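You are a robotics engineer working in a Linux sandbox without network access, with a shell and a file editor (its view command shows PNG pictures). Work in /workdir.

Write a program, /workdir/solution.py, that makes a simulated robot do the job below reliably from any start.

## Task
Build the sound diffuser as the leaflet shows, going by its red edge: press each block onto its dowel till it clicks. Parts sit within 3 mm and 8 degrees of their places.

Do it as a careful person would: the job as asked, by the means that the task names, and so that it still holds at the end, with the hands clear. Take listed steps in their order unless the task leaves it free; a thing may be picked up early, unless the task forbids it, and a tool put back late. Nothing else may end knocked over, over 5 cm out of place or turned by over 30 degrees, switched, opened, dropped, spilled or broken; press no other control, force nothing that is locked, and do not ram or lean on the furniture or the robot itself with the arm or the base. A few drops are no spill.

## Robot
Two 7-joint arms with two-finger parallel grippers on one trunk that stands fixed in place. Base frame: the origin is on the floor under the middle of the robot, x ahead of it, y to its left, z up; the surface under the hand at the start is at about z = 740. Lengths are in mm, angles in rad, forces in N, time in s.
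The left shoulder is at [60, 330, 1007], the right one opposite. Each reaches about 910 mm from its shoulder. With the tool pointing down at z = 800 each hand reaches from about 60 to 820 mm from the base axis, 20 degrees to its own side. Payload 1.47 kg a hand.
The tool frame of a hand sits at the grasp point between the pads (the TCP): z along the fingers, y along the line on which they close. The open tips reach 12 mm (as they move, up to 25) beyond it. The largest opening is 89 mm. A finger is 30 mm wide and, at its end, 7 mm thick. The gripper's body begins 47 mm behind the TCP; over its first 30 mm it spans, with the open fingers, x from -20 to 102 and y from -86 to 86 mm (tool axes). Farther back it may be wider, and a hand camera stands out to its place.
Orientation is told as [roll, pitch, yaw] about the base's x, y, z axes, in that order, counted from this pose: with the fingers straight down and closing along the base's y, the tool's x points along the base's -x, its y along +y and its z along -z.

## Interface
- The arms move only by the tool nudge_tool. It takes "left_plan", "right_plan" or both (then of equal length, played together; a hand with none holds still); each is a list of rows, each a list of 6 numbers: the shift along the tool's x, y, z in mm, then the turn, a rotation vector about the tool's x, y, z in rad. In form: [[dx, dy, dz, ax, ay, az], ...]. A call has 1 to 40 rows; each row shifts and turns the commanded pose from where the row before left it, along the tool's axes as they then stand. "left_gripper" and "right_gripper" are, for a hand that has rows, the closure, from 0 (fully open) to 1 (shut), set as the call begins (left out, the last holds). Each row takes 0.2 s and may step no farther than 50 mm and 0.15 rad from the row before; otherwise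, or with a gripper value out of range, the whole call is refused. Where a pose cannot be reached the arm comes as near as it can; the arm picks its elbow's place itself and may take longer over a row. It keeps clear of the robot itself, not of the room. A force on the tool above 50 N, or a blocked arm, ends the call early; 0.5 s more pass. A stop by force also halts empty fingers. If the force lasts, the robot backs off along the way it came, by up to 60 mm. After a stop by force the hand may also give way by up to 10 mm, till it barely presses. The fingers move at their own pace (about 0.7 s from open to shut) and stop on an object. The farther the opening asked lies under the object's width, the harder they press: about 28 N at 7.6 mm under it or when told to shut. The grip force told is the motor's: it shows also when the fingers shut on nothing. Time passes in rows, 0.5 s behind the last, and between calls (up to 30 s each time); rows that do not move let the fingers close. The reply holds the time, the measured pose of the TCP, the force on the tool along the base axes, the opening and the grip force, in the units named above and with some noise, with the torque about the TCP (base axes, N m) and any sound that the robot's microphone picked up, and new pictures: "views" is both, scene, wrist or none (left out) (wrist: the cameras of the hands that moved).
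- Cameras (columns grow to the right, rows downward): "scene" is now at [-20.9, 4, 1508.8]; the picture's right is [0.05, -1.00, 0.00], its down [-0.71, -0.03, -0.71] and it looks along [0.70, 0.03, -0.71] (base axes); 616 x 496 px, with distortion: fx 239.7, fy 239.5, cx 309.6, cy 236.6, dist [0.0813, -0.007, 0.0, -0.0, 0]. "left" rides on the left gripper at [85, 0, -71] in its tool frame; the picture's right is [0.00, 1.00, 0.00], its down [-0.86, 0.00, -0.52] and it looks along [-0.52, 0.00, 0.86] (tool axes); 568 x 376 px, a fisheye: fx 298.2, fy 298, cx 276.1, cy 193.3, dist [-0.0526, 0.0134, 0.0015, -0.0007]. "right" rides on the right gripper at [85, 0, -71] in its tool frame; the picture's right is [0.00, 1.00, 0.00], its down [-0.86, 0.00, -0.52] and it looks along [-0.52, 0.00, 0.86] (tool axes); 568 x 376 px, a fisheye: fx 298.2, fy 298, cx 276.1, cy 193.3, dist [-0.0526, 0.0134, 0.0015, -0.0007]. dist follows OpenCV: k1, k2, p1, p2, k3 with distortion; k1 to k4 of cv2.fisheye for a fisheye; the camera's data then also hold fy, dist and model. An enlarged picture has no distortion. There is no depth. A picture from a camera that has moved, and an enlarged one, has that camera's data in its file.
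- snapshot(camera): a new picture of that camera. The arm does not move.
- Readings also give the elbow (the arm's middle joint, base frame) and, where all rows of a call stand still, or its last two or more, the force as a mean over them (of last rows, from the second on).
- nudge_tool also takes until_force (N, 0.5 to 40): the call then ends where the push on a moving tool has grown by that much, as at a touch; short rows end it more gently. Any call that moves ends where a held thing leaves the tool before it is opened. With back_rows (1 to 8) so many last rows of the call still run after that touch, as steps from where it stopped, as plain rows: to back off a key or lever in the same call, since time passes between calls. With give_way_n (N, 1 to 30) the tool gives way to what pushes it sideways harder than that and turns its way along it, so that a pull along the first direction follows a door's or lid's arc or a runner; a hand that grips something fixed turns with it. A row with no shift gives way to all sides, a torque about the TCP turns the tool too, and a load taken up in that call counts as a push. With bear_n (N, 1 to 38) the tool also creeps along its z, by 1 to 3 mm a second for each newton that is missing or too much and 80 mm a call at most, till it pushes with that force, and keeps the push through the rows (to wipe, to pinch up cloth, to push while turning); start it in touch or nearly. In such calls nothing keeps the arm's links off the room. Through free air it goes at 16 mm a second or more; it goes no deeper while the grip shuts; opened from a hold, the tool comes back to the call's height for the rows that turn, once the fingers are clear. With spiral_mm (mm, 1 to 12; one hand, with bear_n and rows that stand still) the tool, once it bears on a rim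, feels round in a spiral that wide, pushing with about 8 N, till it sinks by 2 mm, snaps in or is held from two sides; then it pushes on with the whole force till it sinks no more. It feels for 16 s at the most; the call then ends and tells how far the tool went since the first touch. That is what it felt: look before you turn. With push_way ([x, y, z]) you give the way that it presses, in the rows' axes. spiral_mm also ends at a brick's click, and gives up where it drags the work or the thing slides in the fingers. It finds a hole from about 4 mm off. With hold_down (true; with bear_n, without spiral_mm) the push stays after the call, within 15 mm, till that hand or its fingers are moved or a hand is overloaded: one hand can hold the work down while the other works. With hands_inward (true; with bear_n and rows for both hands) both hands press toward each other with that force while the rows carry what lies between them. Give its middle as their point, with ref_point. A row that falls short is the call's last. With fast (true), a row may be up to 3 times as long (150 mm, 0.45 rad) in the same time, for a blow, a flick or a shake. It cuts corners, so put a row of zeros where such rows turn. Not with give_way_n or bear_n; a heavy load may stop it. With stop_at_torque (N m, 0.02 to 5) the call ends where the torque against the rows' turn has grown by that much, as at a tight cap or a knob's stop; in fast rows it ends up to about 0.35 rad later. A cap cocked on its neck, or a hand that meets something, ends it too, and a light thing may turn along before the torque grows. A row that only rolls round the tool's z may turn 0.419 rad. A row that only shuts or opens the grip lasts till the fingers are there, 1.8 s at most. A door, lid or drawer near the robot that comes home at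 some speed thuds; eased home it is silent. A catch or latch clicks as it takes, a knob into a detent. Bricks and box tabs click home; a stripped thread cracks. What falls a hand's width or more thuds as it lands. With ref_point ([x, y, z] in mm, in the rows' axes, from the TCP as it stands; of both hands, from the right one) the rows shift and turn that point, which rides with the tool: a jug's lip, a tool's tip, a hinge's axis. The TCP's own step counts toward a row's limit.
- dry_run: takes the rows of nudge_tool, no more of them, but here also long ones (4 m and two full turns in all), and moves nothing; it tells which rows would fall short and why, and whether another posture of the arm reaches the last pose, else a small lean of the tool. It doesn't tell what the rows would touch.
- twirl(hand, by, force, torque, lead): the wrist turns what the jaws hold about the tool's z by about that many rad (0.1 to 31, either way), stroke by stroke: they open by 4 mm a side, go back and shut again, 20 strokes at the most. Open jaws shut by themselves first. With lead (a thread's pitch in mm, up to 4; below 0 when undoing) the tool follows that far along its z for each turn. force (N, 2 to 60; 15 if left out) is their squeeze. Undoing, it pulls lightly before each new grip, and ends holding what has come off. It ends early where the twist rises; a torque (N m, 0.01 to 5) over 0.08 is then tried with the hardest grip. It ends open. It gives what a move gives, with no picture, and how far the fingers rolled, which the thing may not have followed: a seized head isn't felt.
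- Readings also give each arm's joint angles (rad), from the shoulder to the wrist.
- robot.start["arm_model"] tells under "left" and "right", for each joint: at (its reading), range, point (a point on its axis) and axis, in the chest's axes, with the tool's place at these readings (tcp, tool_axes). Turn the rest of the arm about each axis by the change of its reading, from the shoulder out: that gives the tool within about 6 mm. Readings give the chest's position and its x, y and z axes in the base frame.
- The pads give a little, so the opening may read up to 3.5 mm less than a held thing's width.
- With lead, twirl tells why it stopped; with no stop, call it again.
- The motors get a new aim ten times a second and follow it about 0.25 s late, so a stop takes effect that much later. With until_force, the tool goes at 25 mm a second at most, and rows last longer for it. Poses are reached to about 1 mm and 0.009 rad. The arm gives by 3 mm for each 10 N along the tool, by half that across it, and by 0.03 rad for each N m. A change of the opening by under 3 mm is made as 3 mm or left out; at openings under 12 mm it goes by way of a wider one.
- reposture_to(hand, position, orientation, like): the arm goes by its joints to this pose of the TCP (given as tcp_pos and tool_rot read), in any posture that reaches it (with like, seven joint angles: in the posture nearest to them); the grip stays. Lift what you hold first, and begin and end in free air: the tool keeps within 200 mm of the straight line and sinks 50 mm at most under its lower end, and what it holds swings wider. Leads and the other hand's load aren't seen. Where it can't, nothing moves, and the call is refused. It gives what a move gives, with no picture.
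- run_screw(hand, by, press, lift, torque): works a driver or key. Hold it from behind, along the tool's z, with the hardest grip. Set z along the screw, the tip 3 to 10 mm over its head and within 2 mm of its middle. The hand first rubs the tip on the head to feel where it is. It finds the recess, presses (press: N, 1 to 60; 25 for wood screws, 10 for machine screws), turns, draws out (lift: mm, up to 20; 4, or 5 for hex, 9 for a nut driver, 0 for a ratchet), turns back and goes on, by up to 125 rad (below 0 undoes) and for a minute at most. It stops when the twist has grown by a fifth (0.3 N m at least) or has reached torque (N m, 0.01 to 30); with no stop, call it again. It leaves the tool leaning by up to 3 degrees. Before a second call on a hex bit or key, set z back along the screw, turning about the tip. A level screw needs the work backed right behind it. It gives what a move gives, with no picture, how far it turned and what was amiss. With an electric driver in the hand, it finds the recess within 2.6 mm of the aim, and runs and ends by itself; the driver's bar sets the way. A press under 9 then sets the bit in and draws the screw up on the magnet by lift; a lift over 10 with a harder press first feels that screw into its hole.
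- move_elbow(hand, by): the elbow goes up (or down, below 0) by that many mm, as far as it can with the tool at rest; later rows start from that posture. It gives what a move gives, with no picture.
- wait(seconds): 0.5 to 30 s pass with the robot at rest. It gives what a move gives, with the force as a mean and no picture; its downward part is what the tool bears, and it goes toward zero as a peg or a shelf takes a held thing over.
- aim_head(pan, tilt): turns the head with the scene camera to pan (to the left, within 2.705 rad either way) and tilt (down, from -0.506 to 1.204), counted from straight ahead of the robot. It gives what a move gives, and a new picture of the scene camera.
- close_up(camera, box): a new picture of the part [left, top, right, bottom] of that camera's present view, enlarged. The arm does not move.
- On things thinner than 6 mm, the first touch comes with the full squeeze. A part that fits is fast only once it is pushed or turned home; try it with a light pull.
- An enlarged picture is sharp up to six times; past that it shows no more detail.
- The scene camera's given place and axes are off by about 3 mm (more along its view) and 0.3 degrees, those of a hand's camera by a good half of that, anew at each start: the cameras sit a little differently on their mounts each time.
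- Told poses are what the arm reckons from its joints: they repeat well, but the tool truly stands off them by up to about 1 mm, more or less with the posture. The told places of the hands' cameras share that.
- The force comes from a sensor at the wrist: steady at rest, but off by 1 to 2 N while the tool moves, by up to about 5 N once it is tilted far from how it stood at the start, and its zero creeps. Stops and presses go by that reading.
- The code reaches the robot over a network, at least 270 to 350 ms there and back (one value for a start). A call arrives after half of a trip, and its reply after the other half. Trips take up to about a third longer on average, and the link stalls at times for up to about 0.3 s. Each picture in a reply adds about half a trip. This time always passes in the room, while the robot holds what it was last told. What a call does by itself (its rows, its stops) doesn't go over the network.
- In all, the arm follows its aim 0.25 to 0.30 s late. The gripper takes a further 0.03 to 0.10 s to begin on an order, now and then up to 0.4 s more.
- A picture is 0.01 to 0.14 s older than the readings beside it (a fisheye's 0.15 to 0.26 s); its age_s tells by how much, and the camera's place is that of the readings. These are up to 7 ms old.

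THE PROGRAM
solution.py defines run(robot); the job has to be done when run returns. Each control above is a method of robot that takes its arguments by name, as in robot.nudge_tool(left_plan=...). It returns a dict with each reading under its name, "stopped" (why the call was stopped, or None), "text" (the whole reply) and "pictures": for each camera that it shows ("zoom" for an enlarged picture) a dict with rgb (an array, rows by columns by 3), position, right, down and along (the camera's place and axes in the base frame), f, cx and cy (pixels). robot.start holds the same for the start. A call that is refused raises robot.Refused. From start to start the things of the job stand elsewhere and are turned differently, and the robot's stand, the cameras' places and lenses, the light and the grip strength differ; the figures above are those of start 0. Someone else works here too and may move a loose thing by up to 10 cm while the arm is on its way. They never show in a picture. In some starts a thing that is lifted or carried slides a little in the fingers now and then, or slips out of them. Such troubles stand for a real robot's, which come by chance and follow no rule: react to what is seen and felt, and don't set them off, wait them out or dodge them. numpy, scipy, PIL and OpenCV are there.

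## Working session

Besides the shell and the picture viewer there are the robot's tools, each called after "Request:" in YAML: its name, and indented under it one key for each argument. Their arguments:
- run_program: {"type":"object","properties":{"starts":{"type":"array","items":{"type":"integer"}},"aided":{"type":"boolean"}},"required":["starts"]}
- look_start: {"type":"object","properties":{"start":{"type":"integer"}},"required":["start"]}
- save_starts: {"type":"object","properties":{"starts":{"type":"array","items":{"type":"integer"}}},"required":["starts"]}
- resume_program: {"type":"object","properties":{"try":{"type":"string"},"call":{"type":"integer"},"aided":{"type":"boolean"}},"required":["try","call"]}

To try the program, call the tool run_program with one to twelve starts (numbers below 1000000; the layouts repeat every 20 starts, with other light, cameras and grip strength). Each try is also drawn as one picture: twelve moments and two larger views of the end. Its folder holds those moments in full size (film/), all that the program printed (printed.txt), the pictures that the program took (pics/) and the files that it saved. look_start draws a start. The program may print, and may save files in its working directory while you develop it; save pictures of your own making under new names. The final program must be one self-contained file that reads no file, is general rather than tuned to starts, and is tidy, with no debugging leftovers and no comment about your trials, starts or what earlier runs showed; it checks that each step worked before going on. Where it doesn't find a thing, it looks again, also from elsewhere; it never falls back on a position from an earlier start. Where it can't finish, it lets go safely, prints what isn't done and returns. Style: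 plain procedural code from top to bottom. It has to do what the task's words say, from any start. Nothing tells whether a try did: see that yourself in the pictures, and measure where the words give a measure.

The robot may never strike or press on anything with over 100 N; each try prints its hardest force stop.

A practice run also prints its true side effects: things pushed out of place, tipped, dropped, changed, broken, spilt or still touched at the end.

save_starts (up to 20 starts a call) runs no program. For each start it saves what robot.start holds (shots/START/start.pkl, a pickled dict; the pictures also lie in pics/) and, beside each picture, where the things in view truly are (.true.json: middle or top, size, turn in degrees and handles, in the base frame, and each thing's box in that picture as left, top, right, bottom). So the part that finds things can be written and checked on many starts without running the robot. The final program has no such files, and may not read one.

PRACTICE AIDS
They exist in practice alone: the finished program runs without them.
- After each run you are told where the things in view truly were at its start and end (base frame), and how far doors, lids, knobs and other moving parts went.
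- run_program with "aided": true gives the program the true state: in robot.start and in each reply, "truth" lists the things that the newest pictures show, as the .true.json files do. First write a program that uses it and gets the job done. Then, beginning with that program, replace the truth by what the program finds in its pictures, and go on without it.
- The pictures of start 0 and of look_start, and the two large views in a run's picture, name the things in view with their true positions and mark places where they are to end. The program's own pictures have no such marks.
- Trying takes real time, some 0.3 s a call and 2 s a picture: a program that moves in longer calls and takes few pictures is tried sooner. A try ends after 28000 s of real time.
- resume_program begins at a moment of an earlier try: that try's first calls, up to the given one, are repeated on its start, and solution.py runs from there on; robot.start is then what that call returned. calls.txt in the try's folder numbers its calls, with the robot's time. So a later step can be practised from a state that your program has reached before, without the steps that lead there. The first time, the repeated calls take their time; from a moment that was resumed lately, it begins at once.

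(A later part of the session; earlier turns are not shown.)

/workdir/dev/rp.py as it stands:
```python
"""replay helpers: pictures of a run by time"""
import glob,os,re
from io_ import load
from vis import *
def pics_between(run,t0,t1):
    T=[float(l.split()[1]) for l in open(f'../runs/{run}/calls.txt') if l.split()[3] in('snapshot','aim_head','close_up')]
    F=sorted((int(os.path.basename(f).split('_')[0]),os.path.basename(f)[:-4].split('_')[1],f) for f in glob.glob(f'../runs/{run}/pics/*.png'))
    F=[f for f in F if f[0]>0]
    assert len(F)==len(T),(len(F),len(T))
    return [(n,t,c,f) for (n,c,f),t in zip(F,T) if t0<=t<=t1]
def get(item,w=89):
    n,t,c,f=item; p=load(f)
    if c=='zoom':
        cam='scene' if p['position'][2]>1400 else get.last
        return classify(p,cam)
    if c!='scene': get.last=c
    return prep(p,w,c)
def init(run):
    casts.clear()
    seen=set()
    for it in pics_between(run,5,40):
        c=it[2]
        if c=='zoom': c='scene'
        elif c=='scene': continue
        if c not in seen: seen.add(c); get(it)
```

```bash
cd /workdir/dev; cat parts/c_find.py
```

```text
# ---------------------------------------------------------------- finding things

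def ground(xs, ys, z):
    x, y = np.meshgrid(xs, ys, indexing="ij")
    return np.stack([x, y, np.full(x.shape, float(z))], -1)


def patches(mask, bridge=1):
    """The patches of a mask as arrays of (column, row), the largest first; gaps narrower than bridge don't part them."""
    numbers = cv2.connectedComponents(cv2.dilate(mask.astype(np.uint8), np.ones((bridge, bridge), np.uint8)))[1] * mask
    sizes = np.bincount(numbers.ravel())[1:]
    return [np.argwhere(numbers == n + 1)[:, ::-1] for n in np.argsort(-sizes)[:8]]


def long_box(spots):
    """The middle, direction, length and width of the smallest rectangle round these spots."""
    middle, size, angle = cv2.minAreaRect(spots.astype(np.float32))
    return np.array(middle), np.radians(angle + 90 * (size[0] < size[1])), max(size), min(size)


def seen_on_level(pics, colour, z):
    """A map of the level z in steps of 2 mm: where most pictures show this colour, and each step's place."""
    places = ground(np.arange(250, 950, 2.0), np.arange(-650, 650, 2.0), z)
    seen = np.array([colours_at(pic, project(pic, places)) for pic in pics])
    mask = (seen == colour).sum(0) * 2 >= np.maximum((seen != UNSEEN).sum(0), 1)
    return cv2.medianBlur(mask.astype(np.uint8), 3), places


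def find_board(pics):
    """The box of the work board, by its mat."""
    mask, places = seen_on_level(pics, MAT, BOARD)
    share = cv2.blur(mask.astype(np.float32), (int(BOARD_HALF[1]) - 9, int(BOARD_HALF[0]) - 9))
    if share.max() < 0.3:
        return None
    return places[share > share.max() - 0.002].mean(0) - BOARD_HALF[2] * UP, EYE, BOARD_HALF


def find_panel(pics, parts=PANEL_PARTS):
    """The panel's pose, by its red stripe and then by its edges."""
    best = (None, None, 0.4)
    mask, places = seen_on_level(pics, RED, PANEL_TOP)
    for patch in patches(mask > 0, 30):
        middle, angle, length, width = long_box(places[patch[:, 1], patch[:, 0], :2])
        if 150 < length < 230 and width < 35:
            for R in turn(UP, [angle, angle + np.pi]):
                p = np.r_[middle, PANEL_TOP] - R @ PANEL_PARTS[1][0]
                best = max(best, fit(pics, parts, p, R, [], [10, 10, 0, 0, 0, 0.1], (12, 7, 4, 2)), key=lambda f: f[2])
    return None if best[0] is None else best[:2]


def fixtures():
    """The boxes of the table, the board and the panel."""
    p, R = world["panel"]
    return [(np.array([650, 0, TABLE - 50]), EYE, np.array([600, 900, 50])), world["board"],
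            (p + R @ PANEL_PARTS[0][0], R, PANEL_PARTS[0][1])]


def inside_board(p):
    """How far a place lies within the board's edge."""
    middle, _, half = world["board"]
    return (half - np.abs(p - middle))[..., :2].min(-1)


def resting(kind, place, floor, yaw, lying):
    """The pose of a block that stands or lies at this place; lying, its own z points along the yaw."""
    R = turn(UP, yaw) @ (turn(EYE[1], np.pi / 2) if lying else EYE)
    return np.r_[place, floor + (WIDTH if lying else LENGTHS[kind]) / 2], R


def search_area(step):
    middle, _, half = world["board"]
    return np.arange(250, middle[0] + half[0] + 80, step), middle[1] + np.arange(-half[1] - 120, half[1] + 120, step)


def guesses(pics, kinds):
    """Rough poses of blocks that stand or lie flat, from where all the pictures agree on a block's colour."""
    step, levels = 3.0, np.arange(BOARD + 4, BOARD + 105, 10.0)
    xs, ys = search_area(step)
    seen = np.array([[colours_at(pic, project(pic, ground(xs, ys, z))) for z in levels] for pic in pics], np.uint8)
    views, against = np.maximum((seen != UNSEEN).sum(0), 2), ((seen >= WOOD) & (seen != UNSEEN)).sum(0)
    u, v = np.meshgrid(*[np.arange(-20, 21) * step] * 2, indexing="ij")
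    found = []
    for kind, lying in itertools.product(kinds, (False, True)):
        length, height = (LENGTHS[kind], WIDTH) if lying else (WIDTH, LENGTHS[kind])
        shaded = 1.3 * (seen == WOOD).sum(0) if kind == CREAM else 0
        votes = (((seen == kind).sum(0) - 1.5 * against + shaded) / views)[levels < BOARD + height - 2].mean(0).astype(np.float32)
        yaws, scores = np.arange(0, np.pi if lying else np.pi / 2, np.pi / 18), []
        for yaw in yaws:
            a, b = np.abs(u * np.cos(yaw) + v * np.sin(yaw)) - length / 2, np.abs(v * np.cos(yaw) - u * np.sin(yaw)) - WIDTH / 2
            body, ring = np.clip(0.5 - np.maximum(a, b) / step, 0, 1), np.abs(np.maximum(a, b) - 7) < 4
            scores.append(cv2.filter2D(votes, -1, body / body.sum()) - 0.3 * cv2.filter2D(np.maximum(votes, 0), -1, ring / ring.sum()))
        best, turned = np.max(scores, 0), np.argmax(scores, 0)
        for _ in range(COUNTS[kind] + 4):
            i, j = np.unravel_index(best.argmax(), best.shape)
            if best[i, j] < 0.05:
                break
            within = inside_board(np.array([xs[i], ys[j], 0]))
            for floor in [BOARD] * int(within > -20) + [TABLE] * int(within < 0):
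                found.append((kind, *resting(kind, [xs[i], ys[j]], floor, yaws[turned[i, j]], lying)))
            cv2.circle(best, (int(j), int(i)), int(26 / step), -1.0, -1)
    return found


def lit_part(box, kind):
    """The part of a block that surely shows its colour: of a cream one only the top, as its shaded sides look like wood."""
    p, R, half = box
    top = EYE[np.abs(R[2]).argmax()] * (kind == CREAM)
    return p + R @ (top * np.sign(R[2]) * half), R, half * (1 - top)


def strays(pics, kind, solids):
    """Rough poses in any turn and at any height, for a block that has fallen onto other things."""
    step = 5.0
    places = np.stack([ground(*search_area(step), z) for z in np.arange(TABLE + 3, TABLE + 200, step)], 2)
    seen = np.array([colours_at(pic, project(pic, places)) for pic in pics], np.uint8)
    likely = ((seen == kind).sum(0) > 1) & (places[..., 2] < TABLE + 330 - np.linalg.norm(places - world["panel"][0], axis=-1).clip(0, 240))
    free = np.array([~screened(pic["position"], places[likely], solids) for pic in pics]) & (seen[:, likely] != UNSEEN)
    votes = np.full(likely.shape, -1.0)
    votes[likely] = (free * np.where(seen[:, likely] == kind, 1, -1)).sum(0) / np.maximum(free.sum(0), 3)
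    dense, turns = ndimage.uniform_filter(np.maximum(votes, 0), 5), Rotation.random(400, random_state=0).as_matrix()
    lattice, found = np.array(list(itertools.product(np.linspace(-0.85, 0.85, 4), repeat=3))), []
    for _ in range(3):
        if dense.max() < 0.15:
            break
        away = np.linalg.norm(places - places.reshape(-1, 3)[dense.argmax()], axis=-1)
        middles, poses = np.argwhere(away < 20 + LENGTHS[kind] / 5), []
        for R in turns:
            p, _, half = lit_part((np.zeros(3), R, half_of(kind)), kind)
            spots = middles[:, None] + (p + (lattice * half) @ R.T) / step
            scores = ndimage.map_coordinates(votes, np.moveaxis(spots, -1, 0), order=0, cval=-1).mean(-1)
            poses.append((scores.max(), places[tuple(middles[scores.argmax()])], R))
        found += [pose[1:] for pose in sorted(poses, key=lambda pose: -pose[0])[:12] if pose[0] > 0.2]
        dense[away < 45] = 0
    return found


def cover(pics, box, kind, taken):
    """The shares of a box's silhouettes that show its colour (where not yet taken) and that show the ground."""
    counts = np.zeros(UNSEEN + 2)
    for pic, done in zip(pics, taken):
        mask = silhouette(pic, box) & ((pic["colours"] != WOOD) | silhouette(pic, lit_part(box, kind)))
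        pixel = (np.linalg.norm(pic["position"] - box[0]) / pic["f"]) ** 2
        counts += pixel * np.bincount(np.where(done[mask], UNSEEN + 1, pic["colours"][mask]), minlength=UNSEEN + 2)
    whole = counts.sum() - counts[UNSEEN] + 500
    return counts[kind] / whole, counts[WOOD:UNSEEN].sum() / whole, whole


def short_of(found):
    return [kind for kind in range(4) if sum(b["kind"] == kind for b in found) < COUNTS[kind]]


def fitted(pics, kind, p, R, others, flat, spans=(8, 5, 3)):
    """A loose block that is moved from this pose onto its edges; a flat one keeps its height and does not tilt."""
    doubt = [8, 8, 0, 0, 0, 0.2] if flat else [8, 8, 8, 0.3, 0.3, 0.3]
    p, R, share = fit(pics, block_parts(kind), p, R, [box_of(b) for b in others], doubt, spans)
    if R[2, 2] < -0.1:
        R = R @ turn(EYE[0], np.pi)
    return dict(kind=kind, p=p, R=R, flat=flat, share=share, known=False, cell=None)


def choose(pics, known, tried):
    """The known blocks, and after them those of the tried ones that best explain the rest of the pictures."""
    found, fresh = list(known), known
    taken = [np.zeros(pic["colours"].shape, bool) for pic in pics]
    while True:
        for block in fresh:
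            tried = [b for b in tried if b["kind"] in short_of(found) and gaps([box_of(b)], [box_of(block)]) > -6]
            for pic, done in zip(pics, taken):
                done |= silhouette(pic, box_of(block)) & ((pic["colours"] == block["kind"]) | (not block["cell"]))
        merits = [0.0]
        for block in tried:
            own, bare, whole = cover(pics, box_of(block), block["kind"], taken)
            unusual = block["kind"] == CREAM and block["R"][2, 2] < 0.5 or not block["flat"]
            fair = own > 0.3 and bare < 0.25 and block["share"] > (0.2 if block["flat"] else 0.4)
            merits.append((own - 2 * bare - 0.15 * unusual) * whole * (0.5 + block["share"]) * fair)
        if max(merits) <= 0:
            break
        fresh = [tried[int(np.argmax(merits)) - 1]]
        found += fresh
    for block in found[len(known):]:
        others = [b for b in found if b is not block]
        block.update(fitted(pics, block["kind"], block["p"], block["R"], others, block["flat"], (4, 2.5, 2)))
    return found


def count_blocks(pics, seated):
    """The seated blocks and all loose ones that the pictures show."""
    tried = [fitted(pics, kind, p, R, seated, True) for kind, p, R in guesses(pics, short_of(seated))]
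    sure = [b for b in choose(pics, seated, tried) if b["cell"] or b["share"] > 0.55]
    solids = [box_of(b) for b in sure] + fixtures()
    for kind in short_of(sure):
        tried += [fitted(pics, kind, p, R, sure, False, (10, 7, 5, 3)) for p, R in strays(pics, kind, solids)]
    return choose(pics, sure, [b for b in tried if -6 < gaps([box_of(b)], solids).min() < DOWEL + 3])


def read_figure(pic):
    """The kinds of block in the leaflet's figure from above, by rows from the red edge and columns from the left."""
    row, column, dv, du = np.meshgrid(range(3), range(5), *[np.linspace(-0.33, 0.33, 5)] * 2, indexing="ij")
    high, best = row + dv + 1.0, (0.85, None)
    for patch in patches(pic["colours"] == RED, 3):
        middle, angle, length, width = long_box(patch)
        if length < 40 or length < 7 * width:
            continue
        along = np.array([np.cos(angle), np.sin(angle)]) * np.sign(np.cos(angle)) * length * PITCH / 201
        for squash, skew, taper in itertools.product(np.arange(0.6, 1.2, 0.03), np.arange(-0.4, 0.41, 0.04), (0, 0.015, 0.03)):
            across = (column + du - 2) * (1 + taper * high) + skew * high
            spots = middle + np.multiply.outer(across, along) + np.multiply.outer(squash * high, along[::-1] * [1, -1])
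            seen = colours_at(pic, spots).reshape(15, 25)
            light = shades(sample(pic["smooth"], spots.reshape(15, 25, 2)))[2]
            grey = (seen != ORANGE) & (seen != TEAL) & (seen != RED)
            if grey.any():
                seen = np.where(grey, np.where(light > np.percentile(light[grey], [15, 85]).mean(), CREAM, BLACK), seen)
            votes = (seen[:, :, None] == np.arange(4)).mean(1)
            if votes.max(1).mean() > best[0] and np.bincount(votes.argmax(1), minlength=4).tolist() == COUNTS:
                best = (votes.max(1).mean(), votes.argmax(1).reshape(3, 5))
    return best[1]


def find_leaflet(pic):
    """The leaflet's white sheet behind the board: its frame in the picture and a box round it, or None."""
    middle, _, half = world["board"]
    behind = (middle + [half[0] + 200, 0, 110], EYE, np.array([170, 600, 120]))
    warm, _, bright = shades(pic["smooth"])
    white = (pic["colours"] == CREAM) & silhouette(pic, behind) & (warm - casts["scene"] < 0.42) & (bright > 4.6)
    found = patches(cv2.medianBlur(white.astype(np.uint8), 3) > 0, 5)
    if not found or np.ptp(found[0], axis=0).min() < 0.12 * pic["f"]:
        return None
    places = ground(np.arange(750, 1200, 4.0), np.arange(-600, 700, 4.0), TABLE).reshape(-1, 3)
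    spots = project(pic, places)
    corners = [found[0][np.argmax(found[0] @ [side, 1.0])] for side in (-0.6, 0.6)]
    left, right = (places[np.argmin(np.linalg.norm(spots - corner, axis=1))] for corner in corners)
    R = turn(UP, np.arctan2(right[0] - left[0], left[1] - right[1])) @ turn(EYE[1], 0.12)
    box = ((left + right) / 2 + R @ [45, 0, 120], R, np.array([50, np.linalg.norm(left - right) / 2 + 15, 125]))
    return np.r_[found[0].min(0), found[0].max(0)], box


def hole_depth(pic, block, end, others):
    """How much darker the middle of an end face is than the rest of it; None where the picture can't tell."""
    p, R, half = box_of(block)
    middle = p + end * half[2] * R[:, 2]
    u, v = np.meshgrid(*[np.arange(-14, 14.1, 0.5)] * 2)
    points = middle + u[..., None] * R[:, 0] + v[..., None] * R[:, 1]
    spots, radius = project(pic, points), np.hypot(u, v)
    free = (colours_at(pic, spots) != UNSEEN) & ~screened(pic["position"], points.reshape(-1, 3), others).reshape(u.shape)
    if unit(pic["position"] - middle) @ R[:, 2] * end < 0.4 or not free[radius < 7].all():
        return None
    light = np.log(sample(pic["smooth"], spots).max(-1) + 6)
    ring = free & (radius > 7) & (radius < 13)
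    plane = np.linalg.lstsq(np.c_[u[ring], v[ring], ring[ring]], light[ring], rcond=None)[0]
    dark = cv2.GaussianBlur(plane[0] * u + plane[1] * v + plane[2] - light, (0, 0), 3)
    cv2.imwrite("hole_%04d_%d_%03d.png" % (now.get("time", 0), block["kind"], 100 * max(dark[radius < 4].max(), 0)), sample(pic["rgb"], spots)[:, :, ::-1])  # dbg
    return dark[radius < 4].max()
```

```bash
cd /workdir/dev; cat parts/f_look.py; cat parts/e_move.py
```

```text
# ---------------------------------------------------------------- looking

def tidy(pic):
    return {key: np.array(value) if isinstance(value, (list, tuple)) else value for key, value in pic.items()}


def picture(robot, hand):
    """A picture of the hand's camera with the fingers blanked out; under "plain" it holds the same with them."""
    pic = classify(tidy(command(robot.snapshot, camera=hand)["pictures"][hand]), hand)
    colours = pic["colours"].copy()
    for p, R, half in placed(hand_boxes(now[hand + "_gripper_width"])[:10], *measured(hand)):
        colours[silhouette(pic, (p, R, half + 1.5))] = UNSEEN
    return dict(pic, colours=colours, plain=pic)


def enlarged(robot, camera, pic, spots):
    """A close-up of the part of a picture that holds these pixel places."""
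    size = pic["rgb"].shape[1::-1]
    box = np.r_[np.clip(spots.min(0), 0, np.subtract(size, 24)), np.clip(spots.max(0), 24, size)]
    reply = command(robot.close_up, camera=camera, box=[int(side) for side in box])
    return classify(tidy(reply["pictures"]["zoom"]), camera)


def scene_pictures(robot, pan=0.0, tilt=0.8):
    """The head camera's whole view, and close-ups of the table's left, right and front."""
    whole = tidy(command(robot.aim_head, pan=pan, tilt=tilt)["pictures"]["scene"])
    regions = [((480, 900), (-90, 520)), ((480, 900), (-580, 30)), ((250, 540), (-450, 450))]
    tiles = [enlarged(robot, "scene", whole, project(whole, ground(xs, ys, BOARD).reshape(-1, 3))) for xs, ys in regions]
    return classify(whole, "scene"), tiles


def view_from_above(robot, hands, place, height):
    sights = [np.array([back, 0, height]) for back in (-20, -70, -120, 30)]
    view = plan_view(hands, np.r_[place, BOARD], sights, [0, 0.3, 0.6, 0.3], [])
    if view is None:
        return []
    travel(robot, view["hand"], view)
    return [picture(robot, view["hand"])]


def find_things(robot):
    """Finds the board, the panel and the leaflet and reads the leaflet, turning the head if need be."""
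    for pan, tilt in ((0.0, 0.8), (0.25, 0.7), (-0.25, 0.7), (0.0, 0.55)):
        whole, tiles = scene_pictures(robot, pan, tilt)
        world["board"] = world["board"] or find_board(tiles)
        world["panel"] = world["panel"] or find_panel(tiles)
        leaflet = world["board"] and find_leaflet(whole)
        if leaflet and world["figure"] is None:
            frame, world["leaflet"] = leaflet[0].reshape(2, 2), leaflet[1]
            world["figure"] = read_figure(enlarged(robot, "scene", whole, frame + [[-8, -4], [8, 8]]))
        if world["panel"] and world["figure"] is not None:
            return
    if world["panel"] and world["leaflet"]:
        p, R, _ = world["leaflet"]
        for hand, side in itertools.product(SIDES, (0, 120, -120)):
            view = plan_view([hand], p + R @ [-40, -120, -60], [R @ [-260, side, 200]], [0], [])
            if view and world["figure"] is None:
                view_from_above(robot, [hand], world["panel"][0][:2], 330)
                travel(robot, hand, view)
                pic = picture(robot, hand)
                world["figure"] = read_figure(enlarged(robot, hand, pic, project(pic, p + R @ [-40, -120, -60]) + [[-130], [130]]))


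def panel_parts():
    """The panel's model with the blocks that sit on it."""
    seated = [(b["cell"], b["kind"]) for b in blocks if b["cell"]]
    return PANEL_PARTS + [(np.array([(column - 2) * PITCH, MIDDLE_ROW + (row - 1) * PITCH, LENGTHS[kind] / 2]), half_of(kind), kind)
                          for (row, column), kind in seated]


def move_panel(p, R):
    world["panel"] = p, R
    for block in blocks:
        if block["cell"]:
            block["p"], block["R"] = cell_pose(block["cell"])[0] + UP * LENGTHS[block["kind"]] / 2, R


def survey(robot, thorough=False):
    """Looks the table over with all three cameras and finds the panel and the loose blocks anew."""
    middle = world["board"][0][:2]
    places = {hand: [middle + [15, side * 110], middle + [15, side * 290]] for hand, side in SIDES.items()}
    views = []
    for hand, side in SIDES.items():
        extra = [middle + [-270, side * 130], middle + [-200, side * 400], middle + [110, side * 200]] if thorough else []
        for place in places[hand] + extra:
            views += view_from_above(robot, [hand], place, 280 if thorough else 340)
        park(robot, hand)
    tiles = scene_pictures(robot)[1]
    parts = panel_parts()
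    for start in (world["panel"], find_panel(tiles, parts), find_panel(views, parts)):
        p, R, share = fit(views, parts, *(start or world["panel"]), [], [10, 10, 0, 0, 0, 0.1], (10, 6, 3, 2))
        if share > 0.4:
            break
    else:
        raise Trouble("the panel is not to be seen")
    shift = p - fit(tiles, parts, p, R, [], [8, 8, 0, 0, 0, 0], (12, 7, 4, 2))[0]
    for tile in tiles:
        tile["position"] = tile["position"] + shift
    world["board"] = find_board(tiles) or world["board"]
    move_panel(p, R)
    if len(blocks): pickle.dump((dict(world), [b for b in blocks if b["cell"]], [{k: v for k, v in x.items() if k not in ("smooth", "plain")} for x in tiles + views]), open("sv_%04d.pkl" % now["time"], "wb"))  # dbg
    t0 = time.process_time()  # dbg
    blocks[:] = count_blocks(tiles + views, [b for b in blocks if b["cell"]])
    note("survey", p, share, "cpu %.0f" % (time.process_time() - t0), len(blocks), " ".join("%d:%d,%d,%d%s" % (b["kind"], *b["p"], "" if b["flat"] else "*") for b in blocks if not b["cell"]))  # dbg


def refresh(pic, block):
    """Corrects the poses of a block and of its neighbours by a picture from close by.

    The camera's place is least sure along its view, so each block is put back to its height along the line of sight."""
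    for other in sorted(blocks, key=lambda b: b is not block):
        if not other["cell"] and np.linalg.norm(other["p"] - block["p"]) < 130:
            around, tilt = [box_of(b) for b in blocks if b is not other], 0.06 * (not other["flat"])
            p, R, share = fit([pic], block_parts(other["kind"]), other["p"], other["R"], around, [6, 6, 2.5, tilt, tilt, 0.15], (9, 5, 3, 2))
            own, bare, _ = cover([pic], (p, R, half_of(other["kind"])), other["kind"], [pic["colours"] == UNSEEN])
            sight, sunk = p - pic["position"], other["p"][2] - p[2]
            if other is block: note("   refresh", p - other["p"], float(share), float(own), float(bare))  # dbg
            if abs(sunk) < 7 and (share > 0.5 and bare < 0.15 or share > 0.75 and own > 0.25):
                other["p"], other["R"] = p + sight * sunk / min(sight[2], -60), R
            elif other is block:
                raise Trouble(f"a {NAMES[block['kind']]} block is not where it was")


def check_end(robot, hand, pic, block, end):
    """Learns from one end face where a block's hole is. Returns whether the picture told it."""
    p, R, half = box_of(block)
    corners = p + np.array(list(itertools.product((-24, 24), (-24, 24), [end * half[2]]))) @ R.T
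    others = [box_of(b) for b in blocks if b is not block]
    if hole_depth(pic, block, end, others) is None:
        return False
    rough = hole_depth(pic, block, end, others)  # dbg
    depth = hole_depth(enlarged(robot, hand, pic, project(pic, corners)), block, end, others)
    note("   hole", block["kind"], "up" if abs(R[2, 2]) > .7 else "side", rough, depth)  # dbg
    if depth is None or 0.1 < depth < 0.16:
        return False
    if (depth > 0.1) == (end > 0):
        block["R"] = R @ turn(EYE[0], np.pi)
    block["known"] = True
    return True


def look_for_hole(robot, block):
    """Looks at the ends of a lying block till one of them tells where its hole is."""
    block["looked"], views = True, []
    others = [box_of(b) for b in blocks if b is not block] + fixtures()[-1:]
    for end in (1, -1):
        normal = end * block["R"][:, 2]
        sights = [far * turn(UP, side) @ (np.cos(high) * normal + np.sin(high) * UP)
                  for far, side, high in itertools.product((160, 220), (0, -0.4, 0.4, -0.75, 0.75), (0.6, 0.8, 1.0))]
        sights = [sight for sight in sights if unit(sight) @ normal > 0.48]
        costs = [np.linalg.norm(sight) / 150 - 3 * unit(sight) @ normal for sight in sights]
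        view = plan_view(SIDES, block["p"] + normal * (LENGTHS[block["kind"]] / 2 + 9), sights, costs, others)
        views += [(view, end)] if view else []
    for view, end in sorted(views, key=lambda pair: pair[0]["cost"]):
        travel(robot, view["hand"], view)
        pic = picture(robot, view["hand"])
        refresh(pic, block)
        if check_end(robot, view["hand"], pic, block, end):
            return


def check_grip(robot, hand, hemmed_in=False):
    """Measures how the held block sits in the fingers, where it may have slid. Returns the picture.

    Between its neighbours little of it shows, so there only a very clear slide counts."""
    arm, pic = arms[hand], picture(robot, hand)
    check_hold(hand)
    (p, R), (gp, gR), best = measured(hand), arm["grip"], (None, None, 0.0)
    seated = [box_of(b) for b in blocks if b["cell"]]
    slips = itertools.product((0, -8, 8, -16, 16), (0, 7, -7, 14, 21, -14), (0, -0.2, 0.2))
    for slide, sink, pitch in sorted(slips, key=lambda slip: np.linalg.norm(np.multiply(slip, [1, 1, 50]))):
        start = p + R @ (gp + [slide, 0, sink]), R @ turn(EYE[1], pitch) @ gR
        q, Q, share = fit([pic["plain"]], block_parts(arm["block"]["kind"]), *start, seated, [4, 2, 4, 0.004, 0.1, 0.004], (5, 3, 1.5, 0.8), R)
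        change = np.linalg.norm(q - p - R @ gp) / 250 + np.linalg.norm(turn_vector(Q.T @ R @ gR)) / 3
        best = max(best, (q, Q, share - change), key=lambda found: found[2])
        if best[2] > 0.88:
            break
    pickle.dump((arm["grip"], arm["block"]["kind"], (p, R), seated), open("grip_%04d.pkl" % now["time"], "wb")) if best[2] < 0.8 else None  # dbg
    if best[2] > (0.8 if hemmed_in else 0.4):
        arm["grip"] = R.T @ (best[0] - p), R.T @ best[1]
    elif not hemmed_in:
        raise Trouble("the block is not seen in the fingers")
    note("   grip" if (best[2] > 0.75 or hemmed_in) and np.abs(arm["grip"][0] - gp).max() < 8 else "   grip ODD", arm["grip"][0] - gp, turn_vector(arm["grip"][1] @ gR.T)[1:2], float(best[2]), now[hand + "_gripper_width"])  # dbg
    return pic


# ---------------------------------------------------------------- moving

def learn_arms(start):
    chest, axes = np.array(start["chest position"]), np.array(start["chest axes"])
    for hand in SIDES:
        model = start["arm_model"][hand]
        arms[hand] = dict(at=np.array(model["at"]), range=np.array(model["range"]), point=chest + model["point"] @ axes,
                          axis=unit(model["axis"] @ axes), tcp=chest + model["tcp"] @ axes,
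                          tool=Rotation.from_matrix((model["tool_axes"] @ axes).T).as_matrix(),
                          aim=measured(hand), opening=start[hand + "_gripper_width"], grip=None, parked=False)


def measured(hand):
    return np.array(now[hand + "_tcp_pos"]), Rotation.from_euler("xyz", now[hand + "_tool_rot"]).as_matrix() @ DOWN


def command(control, **arguments):
    """Calls one of the robot's controls and keeps its readings and the sounds of the dowels."""
    reply = control(**arguments)
    now.update(reply)
    sounds.extend(re.findall("snap|pop", str(reply.get("heard"))))
    extra = [l[:150] for l in reply["text"].split("\n") if not l.startswith(("left", "right", "time", "chest", "head", "scene", "zoom", "taken", "stopped"))]  # dbg
    extra = [l for l in extra if "times; it has" not in l and l != "heard: snap"]  # dbg
    if extra or reply.get("stopped") and "as much as was asked" not in reply["stopped"]: note("     reply:", reply.get("stopped"), extra)  # dbg
    return reply


def glide(robot, hand, poses, step=40.0, **options):
    """Takes the tool straight through these poses. Returns whether a touch ended the move."""
    (p, R), rows, line = arms[hand]["aim"], [], []
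    for q, Q in poses:
        twist = turn_vector(R.T @ Q)
        count = int(max(np.linalg.norm(q - p) / step, np.linalg.norm(twist) / 0.14)) + 1
        for _ in range(count):
            rows.append(np.r_[R.T @ (q - p) / count, twist / count].tolist())
            R = R @ turn(twist / count)
        line += [(spot, Q) for spot in np.linspace(p, q, int(np.linalg.norm(q - p) * 4) + 2)]
        p, R = q, Q
    stopped = command(robot.nudge_tool, **{hand + "_plan": rows}, **options)["stopped"]
    place, tool = measured(hand)
    touched = bool(stopped) and "until_force" in options
    arms[hand]["aim"] = min(line, key=lambda pose: np.linalg.norm(pose[0] - place)) if touched else (p, R)
    if stopped and not touched or np.linalg.norm(arms[hand]["aim"][0] - place) > 5:
        arms[hand]["aim"] = place, tool
        raise Trouble(f"the {hand} hand was stopped: {stopped}")
    check_hold(hand)
    return touched


def rise(robot, hand, by):
    """Takes the tool straight up into free air, where the readings tell again which pose it is commanded to."""
    count = int(by / 25) + 1
    command(robot.nudge_tool, **{hand + "_plan": [[*(measured(hand)[1][2] * by / count), 0, 0, 0]] * count})
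    arms[hand]["aim"] = measured(hand)
    check_hold(hand)


def push(robot, hand, force, depth):
    """Pushes slowly straight down till this force is reached, giving way to the sides, and eases off again."""
    p, R = arms[hand]["aim"]
    rows = [[*(-2 * R[2]), 0, 0, 0]] * (depth // 2)
    if not command(robot.nudge_tool, **{hand + "_plan": rows}, until_force=force, give_way_n=2)["stopped"]:
        lag = measured(hand)[0][2] - p[2] + depth
        note("   PUSH RAN OUT", float(lag))  # dbg
        command(robot.nudge_tool, **{hand + "_plan": [[*(lag / 5 * R[2]), 0, 0, 0]] * 5})
    arms[hand]["aim"] = measured(hand)


def feel_round(robot, hand):
    """Bears lightly on the rim that the held block stands on and circles till it sinks."""
    way = -arms[hand]["aim"][1][2]
    command(robot.nudge_tool, **{hand + "_plan": [[0.0] * 6] * 2}, bear_n=10, spiral_mm=3, push_way=way.tolist())
    arms[hand]["aim"] = measured(hand)


def check_hold(hand):
    if arms[hand]["grip"] and now[hand + "_gripper_width"] < WIDTH - 12:
        raise Trouble("a block slipped out of the fingers")


def set_opening(robot, hand, opening):
    arms[hand]["opening"] = max(opening, WIDTH)
    command(robot.nudge_tool, **{hand + "_plan": [[0.0] * 6], hand + "_gripper": float(np.clip(1 - opening / 88.5, 0, 1))})


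def swing(robot, hand, p, R, q):
    """Goes to a pose by the joints, in legs so short that the robot takes no way of its own choosing."""
    start = np.array(now[hand + "_joint angles"])
    postures = np.linspace(start, q, int(np.abs(q - start).max() / 0.9) + 2)[1:]
    for posture, (place, tool) in zip(postures, [*zip(*forward(hand, postures)[:2])][:-1] + [(p, R)]):
        angles = Rotation.from_matrix(tool @ DOWN).as_euler("xyz")
        try:
            reply = command(robot.reposture_to, hand=hand, position=place.tolist(), orientation=angles.tolist(), like=posture.tolist())
        except robot.Refused:
            note("   refused", np.array(now[hand + "_joint angles"]), posture)  # dbg
            between = np.linspace(now[hand + "_joint angles"], posture, 9)[1:-1]
            glide(robot, hand, [*zip(*forward(hand, between)[:2]), (place, tool)])
            continue
        arms[hand]["aim"] = measured(hand) if reply["stopped"] else (place, tool)
        check_hold(hand)
        if reply["stopped"]:
            raise Trouble(f"the {hand} arm was stopped: {reply['stopped']}")
    if np.abs(q - now[hand + "_joint angles"]).max() > 0.4: note("   posture differs", q, np.array(now[hand + "_joint angles"]))  # dbg


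def way_room(hand, postures):
    """The room that the hand and its load have along the way through these postures: at worst, and at its ends."""
    arm = arms[hand]
    q = np.vstack([np.linspace(a, b, int(np.abs(a - b).max() / 0.04) + 2) for a, b in zip(postures, postures[1:])])
    boxes, others = hand_boxes(arm["opening"]), obstacles(arm.get("block"))
    if arm["grip"]:
        boxes.append((*arm["grip"], half_of(arm["block"]["kind"])))
    rooms = [room(placed(boxes, p, R), others) for p, R in zip(*forward(hand, q)[:2])]
    return min(rooms), min(rooms[0], rooms[-1])


def raised(hand, q, by):
    """A stop above this posture, where the shoulder has lifted the whole arm by that angle."""
    q = q - by * np.eye(7)[1]
    p, R = forward(hand, q[None])[:2]
    return [(p[0], R[0], q)] if by else []


def travel(robot, hand, goal):
    """Parks the other arm and takes this one to the goal, by way of higher stops where things stand between."""
    other = "left" if hand == "right" else "right"
    if not goal.get("parked"):
        park(robot, other)
    here, ways = np.array(now[hand + "_joint angles"]), []
    for first, last in ((0, 0), (0.12, 0), (0, 0.12), (0.25, 0), (0, 0.25), (0.12, 0.12), (0.25, 0.25), (0.45, 0.45)):
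        stops = raised(hand, here, first) + raised(hand, goal["q"], last) + [(goal["above"], goal["tool"], goal["q"])]
        least, ends = way_room(hand, [here] + [stop[2] for stop in stops])
        ways.append((least, stops))
        if least > min(18, ends - 2):
            break
    least, stops = max(ways[::-1], key=lambda way: way[0])
    note("   travel", hand, goal["above"], "stops", len(stops), "room", float(least))  # dbg
    arms[hand]["parked"] = False
    for stop in stops:
        swing(robot, hand, *stop)


def park(robot, hand):
    if not arms[hand]["parked"]:
        p, R = np.array([330, 600 * SIDES[hand], 1050.0]), turn(UP, np.pi + 0.8 * SIDES[hand]) @ DOWN
        travel(robot, hand, dict(above=p, tool=R, q=inverse(hand, p[None], R[None])[0][0], parked=True))
        arms[hand]["parked"] = True
```

```bash
cd /workdir/dev; cat parts/b_pics.py; cat t_plan.py; cat sv.py; cat lg.sh
```

```text
# ---------------------------------------------------------------- pictures

def project(pic, points):
    d = np.asarray(points, float) - pic["position"]
    x, y, z = d @ pic["right"], d @ pic["down"], d @ pic["along"]
    k = pic.get("dist")
    if k is not None and pic["model"] == "fisheye":
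        r = np.hypot(x, y) + 1e-9
        t = np.minimum(np.arctan2(r, z), 1.7)
        scale = t * np.polyval([k[3], k[2], k[1], k[0], 1], t * t) / r
    else:
        z = np.maximum(z, 1.0)
        scale = 1 / z if k is None else np.polyval([k[4], k[1], k[0], 1], np.minimum((x * x + y * y) / z ** 2, 4)) / z
    return np.stack([pic["cx"] + pic["f"] * x * scale, pic["cy"] + pic.get("fy", pic["f"]) * y * scale], -1)


def sample(image, spots):
    """The image at these pixel places (an array of rows by columns by 2), smoothly between pixels."""
    return cv2.remap(image, spots.astype(np.float32), None, cv2.INTER_LINEAR, borderMode=cv2.BORDER_REPLICATE)


def colours_at(pic, spots):
    u, v = np.moveaxis(np.rint(spots).astype(int), -1, 0)
    h, w = pic["colours"].shape
    inside = (u >= 0) & (u < w) & (v >= 0) & (v < h)
    return np.where(inside, pic["colours"][np.clip(v, 0, h - 1), np.clip(u, 0, w - 1)], UNSEEN)


def edge_points(half, step=4.0):
    """Points along a box's twelve edges, each with its edge's direction and the normals of its two faces."""
    rows = []
    for k, a, b in itertools.product(range(3), (1, -1), (1, -1)):
        along, one, two = EYE[k], a * EYE[k - 1], b * EYE[k - 2]
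        count = int(2 * half[k] / step)
        rows += [(half * (one + two + t * along), along, one, two) for t in (np.arange(count) * 2 + 1) / max(count, 1) - 1]
    return np.array(rows).swapaxes(0, 1)


def silhouette(pic, box):
    p, R, half = box
    corners = np.array(list(itertools.product((-1, 0, 1), repeat=3))) * half
    mask = np.zeros(pic["rgb"].shape[:2], np.uint8)
    spots = np.clip(project(pic, p + corners @ R.T), -3000, 3000)
    cv2.fillConvexPoly(mask, cv2.convexHull(np.rint(spots * 4).astype(np.int32)), 1, shift=2)
    return mask > 0


def shades(rgb):
    """Warmth, greenness and brightness of each pixel, all logarithmic."""
    r, g, b = np.moveaxis(np.log(rgb + 3), -1, 0)
    return r - b, g - (r + b) / 2, (r + g + b) / 3


def classify(pic, camera):
    """Adds each pixel's colour to the picture. The wood and the mat in a camera's first picture tell its cast."""
    pic["smooth"] = cv2.GaussianBlur(pic["rgb"].astype(np.float32), (0, 0), 0.8)
    warm, green, bright = shades(cv2.GaussianBlur(pic["smooth"], (0, 0), 0.8))
    v, u = np.indices(warm.shape)
    unseen = (np.hypot(u - pic["cx"], v - pic["cy"]) > 0.95 * pic["f"]) & (pic.get("model") == "fisheye")
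    plain = ~unseen & (np.abs(green - 0.02) < 0.09) & (bright > 3.7)
    if camera not in casts:
        tried, some = np.arange(-0.5, 0.2, 0.01), warm[plain][::5]
        support = [np.mean(np.abs(some - c) < 0.025) * np.mean(np.abs(some - c - 0.71) < 0.1) for c in tried]
        casts[camera] = tried[np.argmax(support)]
    warm = warm - casts[camera]
    wood, mat = plain & (np.abs(warm - 0.71) < 0.1), plain & (np.abs(warm) < 0.06)
    bright = bright - np.median(np.r_[bright[wood], bright[mat] + 0.5, 5.0])
    green = green - np.median(np.r_[green[wood] - 0.04, green[mat], 0.0])
    pale = np.median(np.r_[warm[wood], 0.73]) - 0.14 - 0.25 * np.maximum(bright, 0)
    colours = np.select(
        [unseen, (green > 0.14) & (warm < -0.05) | (green > 0.27), (warm > 0.14) & (warm < 1.05) & (bright < -1.2) | (warm < 1.1) & (bright < -1.7),
         (green < -0.22) & (warm > 0.6),
         (warm > 0.75) & (warm - 3 * green > 0.93 - 0.1 * bright), warm < 0.14,
         (warm < 0.41) & (bright < -0.4), warm < pale],
        [UNSEEN, TEAL, BLACK, RED, ORANGE, MAT, BLACK, CREAM], WOOD)
    pic["colours"] = colours.astype(np.uint8)
    return pic


def edge_marks(pic, parts, p, R, others, span):
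    """Finds the model's visible edges in the picture within span mm: model points, normals, offsets, weights."""
    marks = []
    others = list(others) + [(p + R @ middle, R, half - 0.3) for middle, half, _ in parts if half[2] > 1 and len(parts) > 2]
    for middle, half, colour in parts:
        points, along, one, two = edge_points(half)
        points = points + middle
        P = p + points @ R.T
        sight = unit(pic["position"] - P)
        face_one, face_two = ((n @ R.T * sight).sum(1) for n in (one, two))
        spots = project(pic, P)
        inner = np.minimum(face_one, face_two) > 0
        keep = np.where(inner, np.minimum(face_one, face_two) > 0.12, np.maximum(face_one, face_two) > 0)
        keep &= (colours_at(pic, spots) != UNSEEN) & ~screened(pic["position"], P, others)
        if not keep.any():
            continue
        outward = np.where((face_one < face_two)[:, None], one, two)
        points, P, spots, inner, along, outward = (x[keep] for x in (points, P, spots, inner, along, outward))
        tangent = unit(project(pic, P + along @ R.T) - spots)
        normal = tangent[:, ::-1] * [1, -1]
        normal *= np.where((normal * (project(pic, P + outward @ R.T) - spots)).sum(1) < 0, -1, 1)[:, None]
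        scale = pic["f"] / np.linalg.norm(P - pic["position"], axis=1).mean()
        reach = max(2.5, span * scale)
        steps = np.arange(-int(reach) - 4, int(reach) + 5)
        lines = spots[:, None] + steps[None, :, None] * normal[:, None]
        profile = np.mean([sample(pic["smooth"], lines + t * scale * tangent[:, None]) for t in (-1.5, -0.7, 0, 0.7, 1.5)], 0)
        slope = np.linalg.norm(np.gradient(profile, axis=1), axis=2)
        seen = colours_at(pic, lines)
        inside, outside = np.roll(seen == colour, 3, 1), np.roll(seen == colour, -3, 1)
        likely = (0.15 + inside) * np.where(inner[:, None], 0.15 + outside, 1.15 - 0.6 * outside)
        peak = (slope >= np.roll(slope, 1, 1)) & (slope >= np.roll(slope, -1, 1)) & (np.abs(steps) <= reach)
        peak &= (np.roll(seen, 2, 1) != UNSEEN) & (np.roll(seen, -2, 1) != UNSEEN)
        merit = peak * likely * np.sqrt(slope) * np.exp(-0.7 * (steps / reach) ** 2)
        rows, best = np.arange(len(P)), np.clip(merit.argmax(1), 1, len(steps) - 2)
        before, top, after = (slope[rows, best + k] for k in (-1, 0, 1))
        offset = steps[best] + np.clip(0.5 * (before - after) / np.minimum(before - 2 * top + after, -1e-6), -0.5, 0.5)
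        weight = (merit[rows, best] > 0) * np.minimum(likely[rows, best], 1) * np.clip((top - 1) / 6, 0, 1)
        marks.append(np.c_[points, normal, (spots * normal).sum(1) + offset, weight, np.full(len(P), scale), ~inner])
    return np.vstack(marks) if marks else np.zeros((0, 9))


def fit(pics, parts, p, R, others, doubt, spans=(7, 4, 2, 1.2), axes=EYE):
    """Moves a model onto its edges in the pictures. doubt is how far its pose may be off along and about the axes.

    Returns the pose and the share of its outline that then lies on edges."""
    def pose_at(x):
        return p + axes @ x[:3], turn(axes @ x[3:]) @ R

    def misses(x):
        q, Q = pose_at(x)
        return np.concatenate([(project(pic, q + m[:, :3] @ Q.T) * m[:, 3:5]).sum(1) - m[:, 5] for pic, m in zip(pics, marks)])

    x, doubt, nudge = np.zeros(6), np.array(doubt, float) + 1e-6, np.diag([0.1] * 3 + [0.002] * 3)
    for span in spans:
        marks = [edge_marks(pic, parts, *pose_at(x), others, span) for pic in pics]
        weight, scale, outer = np.vstack(marks)[:, 6:].T
        if outer.sum() < 12:
            return p, R, 0.0
        miss, step = misses(x), np.zeros(6)
        J = np.array([(misses(x + d) - miss) / d.sum() for d in nudge]).T
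        for width in (0.6, 0.4, 0.25, 0.25):
            noise = np.maximum(width * span * scale, 0.6)
            w = weight / (1 + ((miss + J @ step) / noise) ** 2) ** 2 / np.maximum(scale, 1) ** 2
            step = -np.linalg.solve(J.T * w @ J + np.diag(doubt ** -2), J.T @ (w * miss) + x / doubt ** 2)
        x = x + step
    on_edge = (np.abs(misses(x)) < np.maximum(1.2 * scale, 1.3)) & (weight > 0.1)
    return *pose_at(x), on_edge[outer > 0].mean()


def block_parts(kind):
    return [(np.zeros(3), half_of(kind), kind)]


from ds import data,truth_blocks,STARTS
from vis import *
import time,sys,pickle,os
def layout(s):
    f=f'lay{s}.pkl'
    if not os.path.exists(f):
        casts.clear(); P,T=data(s); sc=[prep(P[i]) for i in (4,5)]; hs=[prep(P[i]) for i in (9,8,17,16)]
        a=find_panel(sc); b=fit(hs,PANEL_PARTS,*a,[],[10,10,0,0,0,.1],(10,6,3,2))
        for p in sc: p['position']=p['position']+(b[0]-a[0])
        world['board']=find_board(sc); world['panel']=b[:2]; world['figure']=read_figure(prep(P[7])); world['leaflet']=find_leaflet(prep(P[3]))[1]
        pickle.dump((dict(world),count_blocks(sc+hs,[])),open(f,'wb'))
    return pickle.load(open(f,'rb'))
st=pickle.load(open('/workdir/shots/0/start.pkl','rb')); now.update(st); learn_arms(st)
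rng=np.random.default_rng(0)
for s in [int(a) for a in sys.argv[1:]] or STARTS:
    w,B=layout(s); world.update(w); blocks[:]=B; out=[]; t0=time.time(); n=0
    for b in blocks:
        if b['R'][2,2]<.5 and rng.random()<.5: b['R']=b['R']@turn(EYE[0],np.pi)
    for kind in range(4):
        for b in [b for b in blocks if b['kind']==kind]:
            for k in range(4):
                stand=b['R'][2,2]>.7
                for aim in (['dowel','stand'] if stand else ['stand','lay']):
                    m=plan_move(b,aim,SIDES)
                    if m: break
                if not m: print('  FAIL',kind,b['p'].round(),b['R'][:,2].round(1)); b['p']=b['p']+[0,0,-500]; break
                pl=plan_place(m['hand'],b,m['grip'],goals(b,aim)); n+=1
                if m['cost']>3.5 or aim=='lay' or k>1 or len(sys.argv)==2: print('  ',kind,b['p'].round(),aim,m['hand'],round(m['cost'],1),*m['info'])
                b.update(p=pl['p'],R=pl['R'],cell=pl['cell'])
                for h in SIDES: arms[h]['parked']=h!=m['hand']
                if b['cell']: break
    print(s,'moves',n,'time %.0f'%(time.time()-t0))
"""load a saved survey:  from sv import *; pics,F=survey_at('014_start13',t)"""
from rp import *
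import pickle,time,sys
np.set_printoptions(precision=1,suppress=True,linewidth=200)
st=pickle.load(open('/workdir/shots/0/start.pkl','rb')); now.update(st); learn_arms(st)
def times(run): return sorted(int(f[-8:-4]) for f in glob.glob(f'../runs/{run}/sv_*.pkl'))
def survey_at(run,t,count=True):
    t=min(times(run),key=lambda x:abs(x-t)); w,seated,pics=pickle.load(open(f'../runs/{run}/sv_{t:04d}.pkl','rb')); world.update(w)
    init(run); import vis
    for i,p in enumerate(pics):
        old=p['colours']; classify(p,'scene' if i<3 else 'left' if i<3+(len(pics)-3)//2 else 'right'); p['colours'][old==UNSEEN]=UNSEEN
    blocks[:]=count_blocks(pics,seated) if count else seated
    return pics
def brief(): return " ".join("%d:%d,%d,%d%s(%.1f)"%(b["kind"],*b["p"],"" if b["flat"] else "*",b['share']) for b in blocks if not b["cell"])
def crops(pics,c,size=60,n=8,out=150):
    ims=[]
    for p in pics:
        u,v=np.rint(project(p,c)).astype(int); h,w=p['colours'].shape; r=int(size*p['f']/np.linalg.norm(p['position']-c))
        if 0<=u<w and 0<=v<h and p['colours'][v,u]!=UNSEEN:
            im=draw(p,[box_of(b) for b in blocks if not b['cell']],2); im=np.pad(im,((2*r,2*r),(2*r,2*r),(0,0)))[2*v:2*v+4*r,2*u:2*u+4*r]
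            cl=np.pad(PAL[p['colours']],((r,r),(r,r),(0,0)))[v:v+2*r,u:u+2*r]
            ims.append((r,np.vstack([cv2.resize(im,(out,out),interpolation=cv2.INTER_AREA),cv2.resize(cl,(out,out))])))
    ims=[i for r,i in sorted(ims,key=lambda x:-x[0])[:n]]
    return ims+[np.zeros((2*out,out,3),np.uint8)]*(n-len(ims))
#!/bin/bash
# summary of a run: lg.sh 012
for d in /workdir/runs/$1_start*; do echo "== $(basename $d) end $(tail -1 $d/log.txt | cut -d' ' -f1) moves $(grep -c MOVE $d/log.txt) | $(tail -1 $d/printed.txt | cut -c1-80)"; grep -E "TROUBLE|FELT|NO CLICK|NOT ON|RAN OUT|ODD|reply:|refused" $d/log.txt | cut -c1-${W:-130} | head -${N:-8}; done
```

```bash
cd /workdir/dev; grep -E "MOVE|TROUBLE|survey|DROP" ../runs/014_start14/log.txt | cut -c1-170 | tail -42
```

```text
2541 MOVE 3 [350  -1 792] [-0.  0. -1.] known lay left 2.7 tilt 60 lean 0 end 0 room 7.0 open 56 None cpu 2.3
2565 TROUBLE a block slipped out of the fingers
2585 survey [585.7 -33.5 770. ] 0.84 cpu 1 15 3:439,-102,758 3:804,64,771 3:785,219,770
2630 survey [585.7 -33.7 770. ] 0.67 cpu 2 15 3:806,64,771 3:439,-102,758 3:785,220,770
2630 MOVE 3 [ 440 -103  759] [-0.4  0.9 -0. ]  lay right 3.2 tilt 30 lean 0 end 0 room 2.9 open 48 None cpu 1.4
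2642 MOVE 3 [ 439 -100  759] [-0.4  0.9 -0. ] known lay right 2.8 tilt 30 lean 0 end 0 room 3.0 open 48 None cpu 2.5
2660 TROUBLE there is no place for the block as it sits in the fingers
2715 survey [585.7 -33.5 770. ] 0.66 cpu 2 15 3:807,64,771 3:440,-101,758 3:785,220,770
2715 MOVE 3 [ 440 -101  759] [-0.4  0.9 -0. ]  lay left 3.9 tilt 20 lean 0 end 0 room 3.0 open 48 None cpu 1.1
2729 MOVE 3 [785 220 771] [-0.7  0.7 -0. ]  lay left 1.37 tilt 10 lean 0 end 0 room 7.0 open 56 None cpu 2.0
2740 MOVE 3 [807  65 771] [0.9 0.4 0. ]  lay left 2.3 tilt 20 lean 0 end 0 room 6.8 open 56 None cpu 2.5
2752 MOVE 3 [ 442 -107  759] [-0.4  0.9 -0. ] known lay right 4.5 tilt 40 lean 0 end 0 room 2.7 open 48 None cpu 2.5
2776 TROUBLE there is no place for the block as it sits in the fingers
2831 survey [585.9 -33.8 770. ] 0.68 cpu 2 15 3:808,64,771 3:442,-101,758 3:785,219,770
2831 MOVE 3 [ 442 -101  759] [-0.4  0.9 -0. ]  lay right 4.8 tilt 40 lean 0 end 0 room 3.0 open 48 None cpu 1.6
2845 MOVE 3 [785 220 771] [-0.7  0.7 -0. ]  lay left 1.37 tilt 10 lean 0 end 0 room 7.0 open 56 None cpu 2.5
2856 MOVE 3 [808  65 771] [0.9 0.4 0. ]  lay left 2.3 tilt 20 lean 0 end 0 room 6.8 open 56 None cpu 2.5
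2868 MOVE 3 [ 444 -107  759] [-0.4  0.9 -0. ] known lay right 4.5 tilt 40 lean 0 end 0 room 2.7 open 48 None cpu 2.5
2890 TROUBLE there is no place for the block as it sits in the fingers
2922 survey [585.6 -33.4 770. ] 0.77 cpu 1 15 3:442,-100,758 3:805,64,771 3:784,219,770
2969 survey [585.9 -33.5 770. ] 0.66 cpu 2 15 3:806,64,771 3:443,-100,758 3:785,220,770
2969 MOVE 3 [786 220 771] [-0.7  0.7 -0. ]  lay left 1.59 tilt 10 lean 0 end 0 room 7.0 open 56 None cpu 1.6
2983 MOVE 3 [806  65 771] [ 0.9  0.4 -0. ]  lay left 2.8 tilt 20 lean 0 end 0 room 6.8 open 56 None cpu 2.4
2994 MOVE 3 [ 443 -100  759] [-0.4  0.9 -0. ]  lay right 6.9 tilt 50 lean 0 end 0 room 3.0 open 48 None cpu 2.5
3005 MOVE 3 [ 444 -100  759] [-0.4  0.9 -0. ] known stand left 8.8 tilt 51 lean 12 end 40 room 5.5 open 64 None cpu 3.3
3046 MOVE 3 [351   0 792] [0. 0. 1.]  dowel left 0.95 tilt 0 lean 0 end 0 room 9.0 open 56 (1, 2) cpu 1.0
3050 MOVE 3 [353  -2 792] [-0.  0. -1.] known lay left 2.9 tilt 60 lean 0 end 0 room 7.0 open 56 None cpu 3.1
3080 MOVE 3 [ 412 -111  759] [1. 0. 0.] known lay left 0.6 tilt 0 lean 0 end 0 room 8.2 open 56 None cpu 3.0
3103 MOVE 3 [351   0 759] [1. 0. 0.] known stand left 3.2 tilt 20 lean 0 end 70 room 5.7 open 56 None cpu 2.5
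3129 MOVE 3 [351   0 792] [0. 0. 1.]  dowel left 0.97 tilt 0 lean 0 end 0 room 9.0 open 56 (1, 2) cpu 0.9
3138 MOVE 3 [350  -1 792] [ 0. -0. -1.] known lay left 2.7 tilt 60 lean 0 end 0 room 7.0 open 56 None cpu 2.1
3169 MOVE 3 [ 411 -110  759] [1. 0. 0.] known lay left 0.6 tilt 0 lean 0 end 0 room 9.0 open 56 None cpu 2.6
3195 MOVE 3 [352   0 759] [1. 0. 0.] known stand left 3.3 tilt 20 lean 0 end 70 room 5.3 open 56 None cpu 2.2
3221 MOVE 3 [351   0 792] [0. 0. 1.]  dowel left 0.97 tilt 0 lean 0 end 0 room 9.0 open 56 (1, 2) cpu 0.9
3262 MOVE 3 [787 219 771] [ 0.7 -0.7  0. ] known lay left 0.98 tilt 10 lean 0 end 0 room 7.0 open 56 None cpu 0.9
3288 MOVE 3 [ 412 -110  759] [1. 0. 0.] known lay left 0.87 tilt 0 lean 0 end 0 room 6.1 open 56 None cpu 3.2
3311 MOVE 3 [351   0 759] [1. 0. 0.] known stand left 3.4 tilt 20 lean 0 end 70 room 4.9 open 56 None cpu 2.5
3337 MOVE 3 [351   0 792] [0. 0. 1.]  dowel left 1.28 tilt 0 lean 0 end 0 room 9.0 open 56 (0, 3) cpu 1.2
3396 MOVE 3 [807  62 771] [ 0.9  0.4 -0. ] known lay left 2.6 tilt 30 lean 0 end 0 room 7.0 open 56 None cpu 0.6
3425 MOVE 3 [ 411 -110  759] [1. 0. 0.] known lay left 0.61 tilt 0 lean 0 end 0 room 7.0 open 56 None cpu 2.5
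3449 MOVE 3 [350   0 759] [1. 0. 0.] known stand left 3.2 tilt 20 lean 0 end 70 room 5.8 open 56 None cpu 2.0
3474 MOVE 3 [352   0 792] [0. 0. 1.]  dowel left 2.3 tilt 0 lean 0 end 0 room 9.0 open 56 (2, 4) cpu 1.0
```

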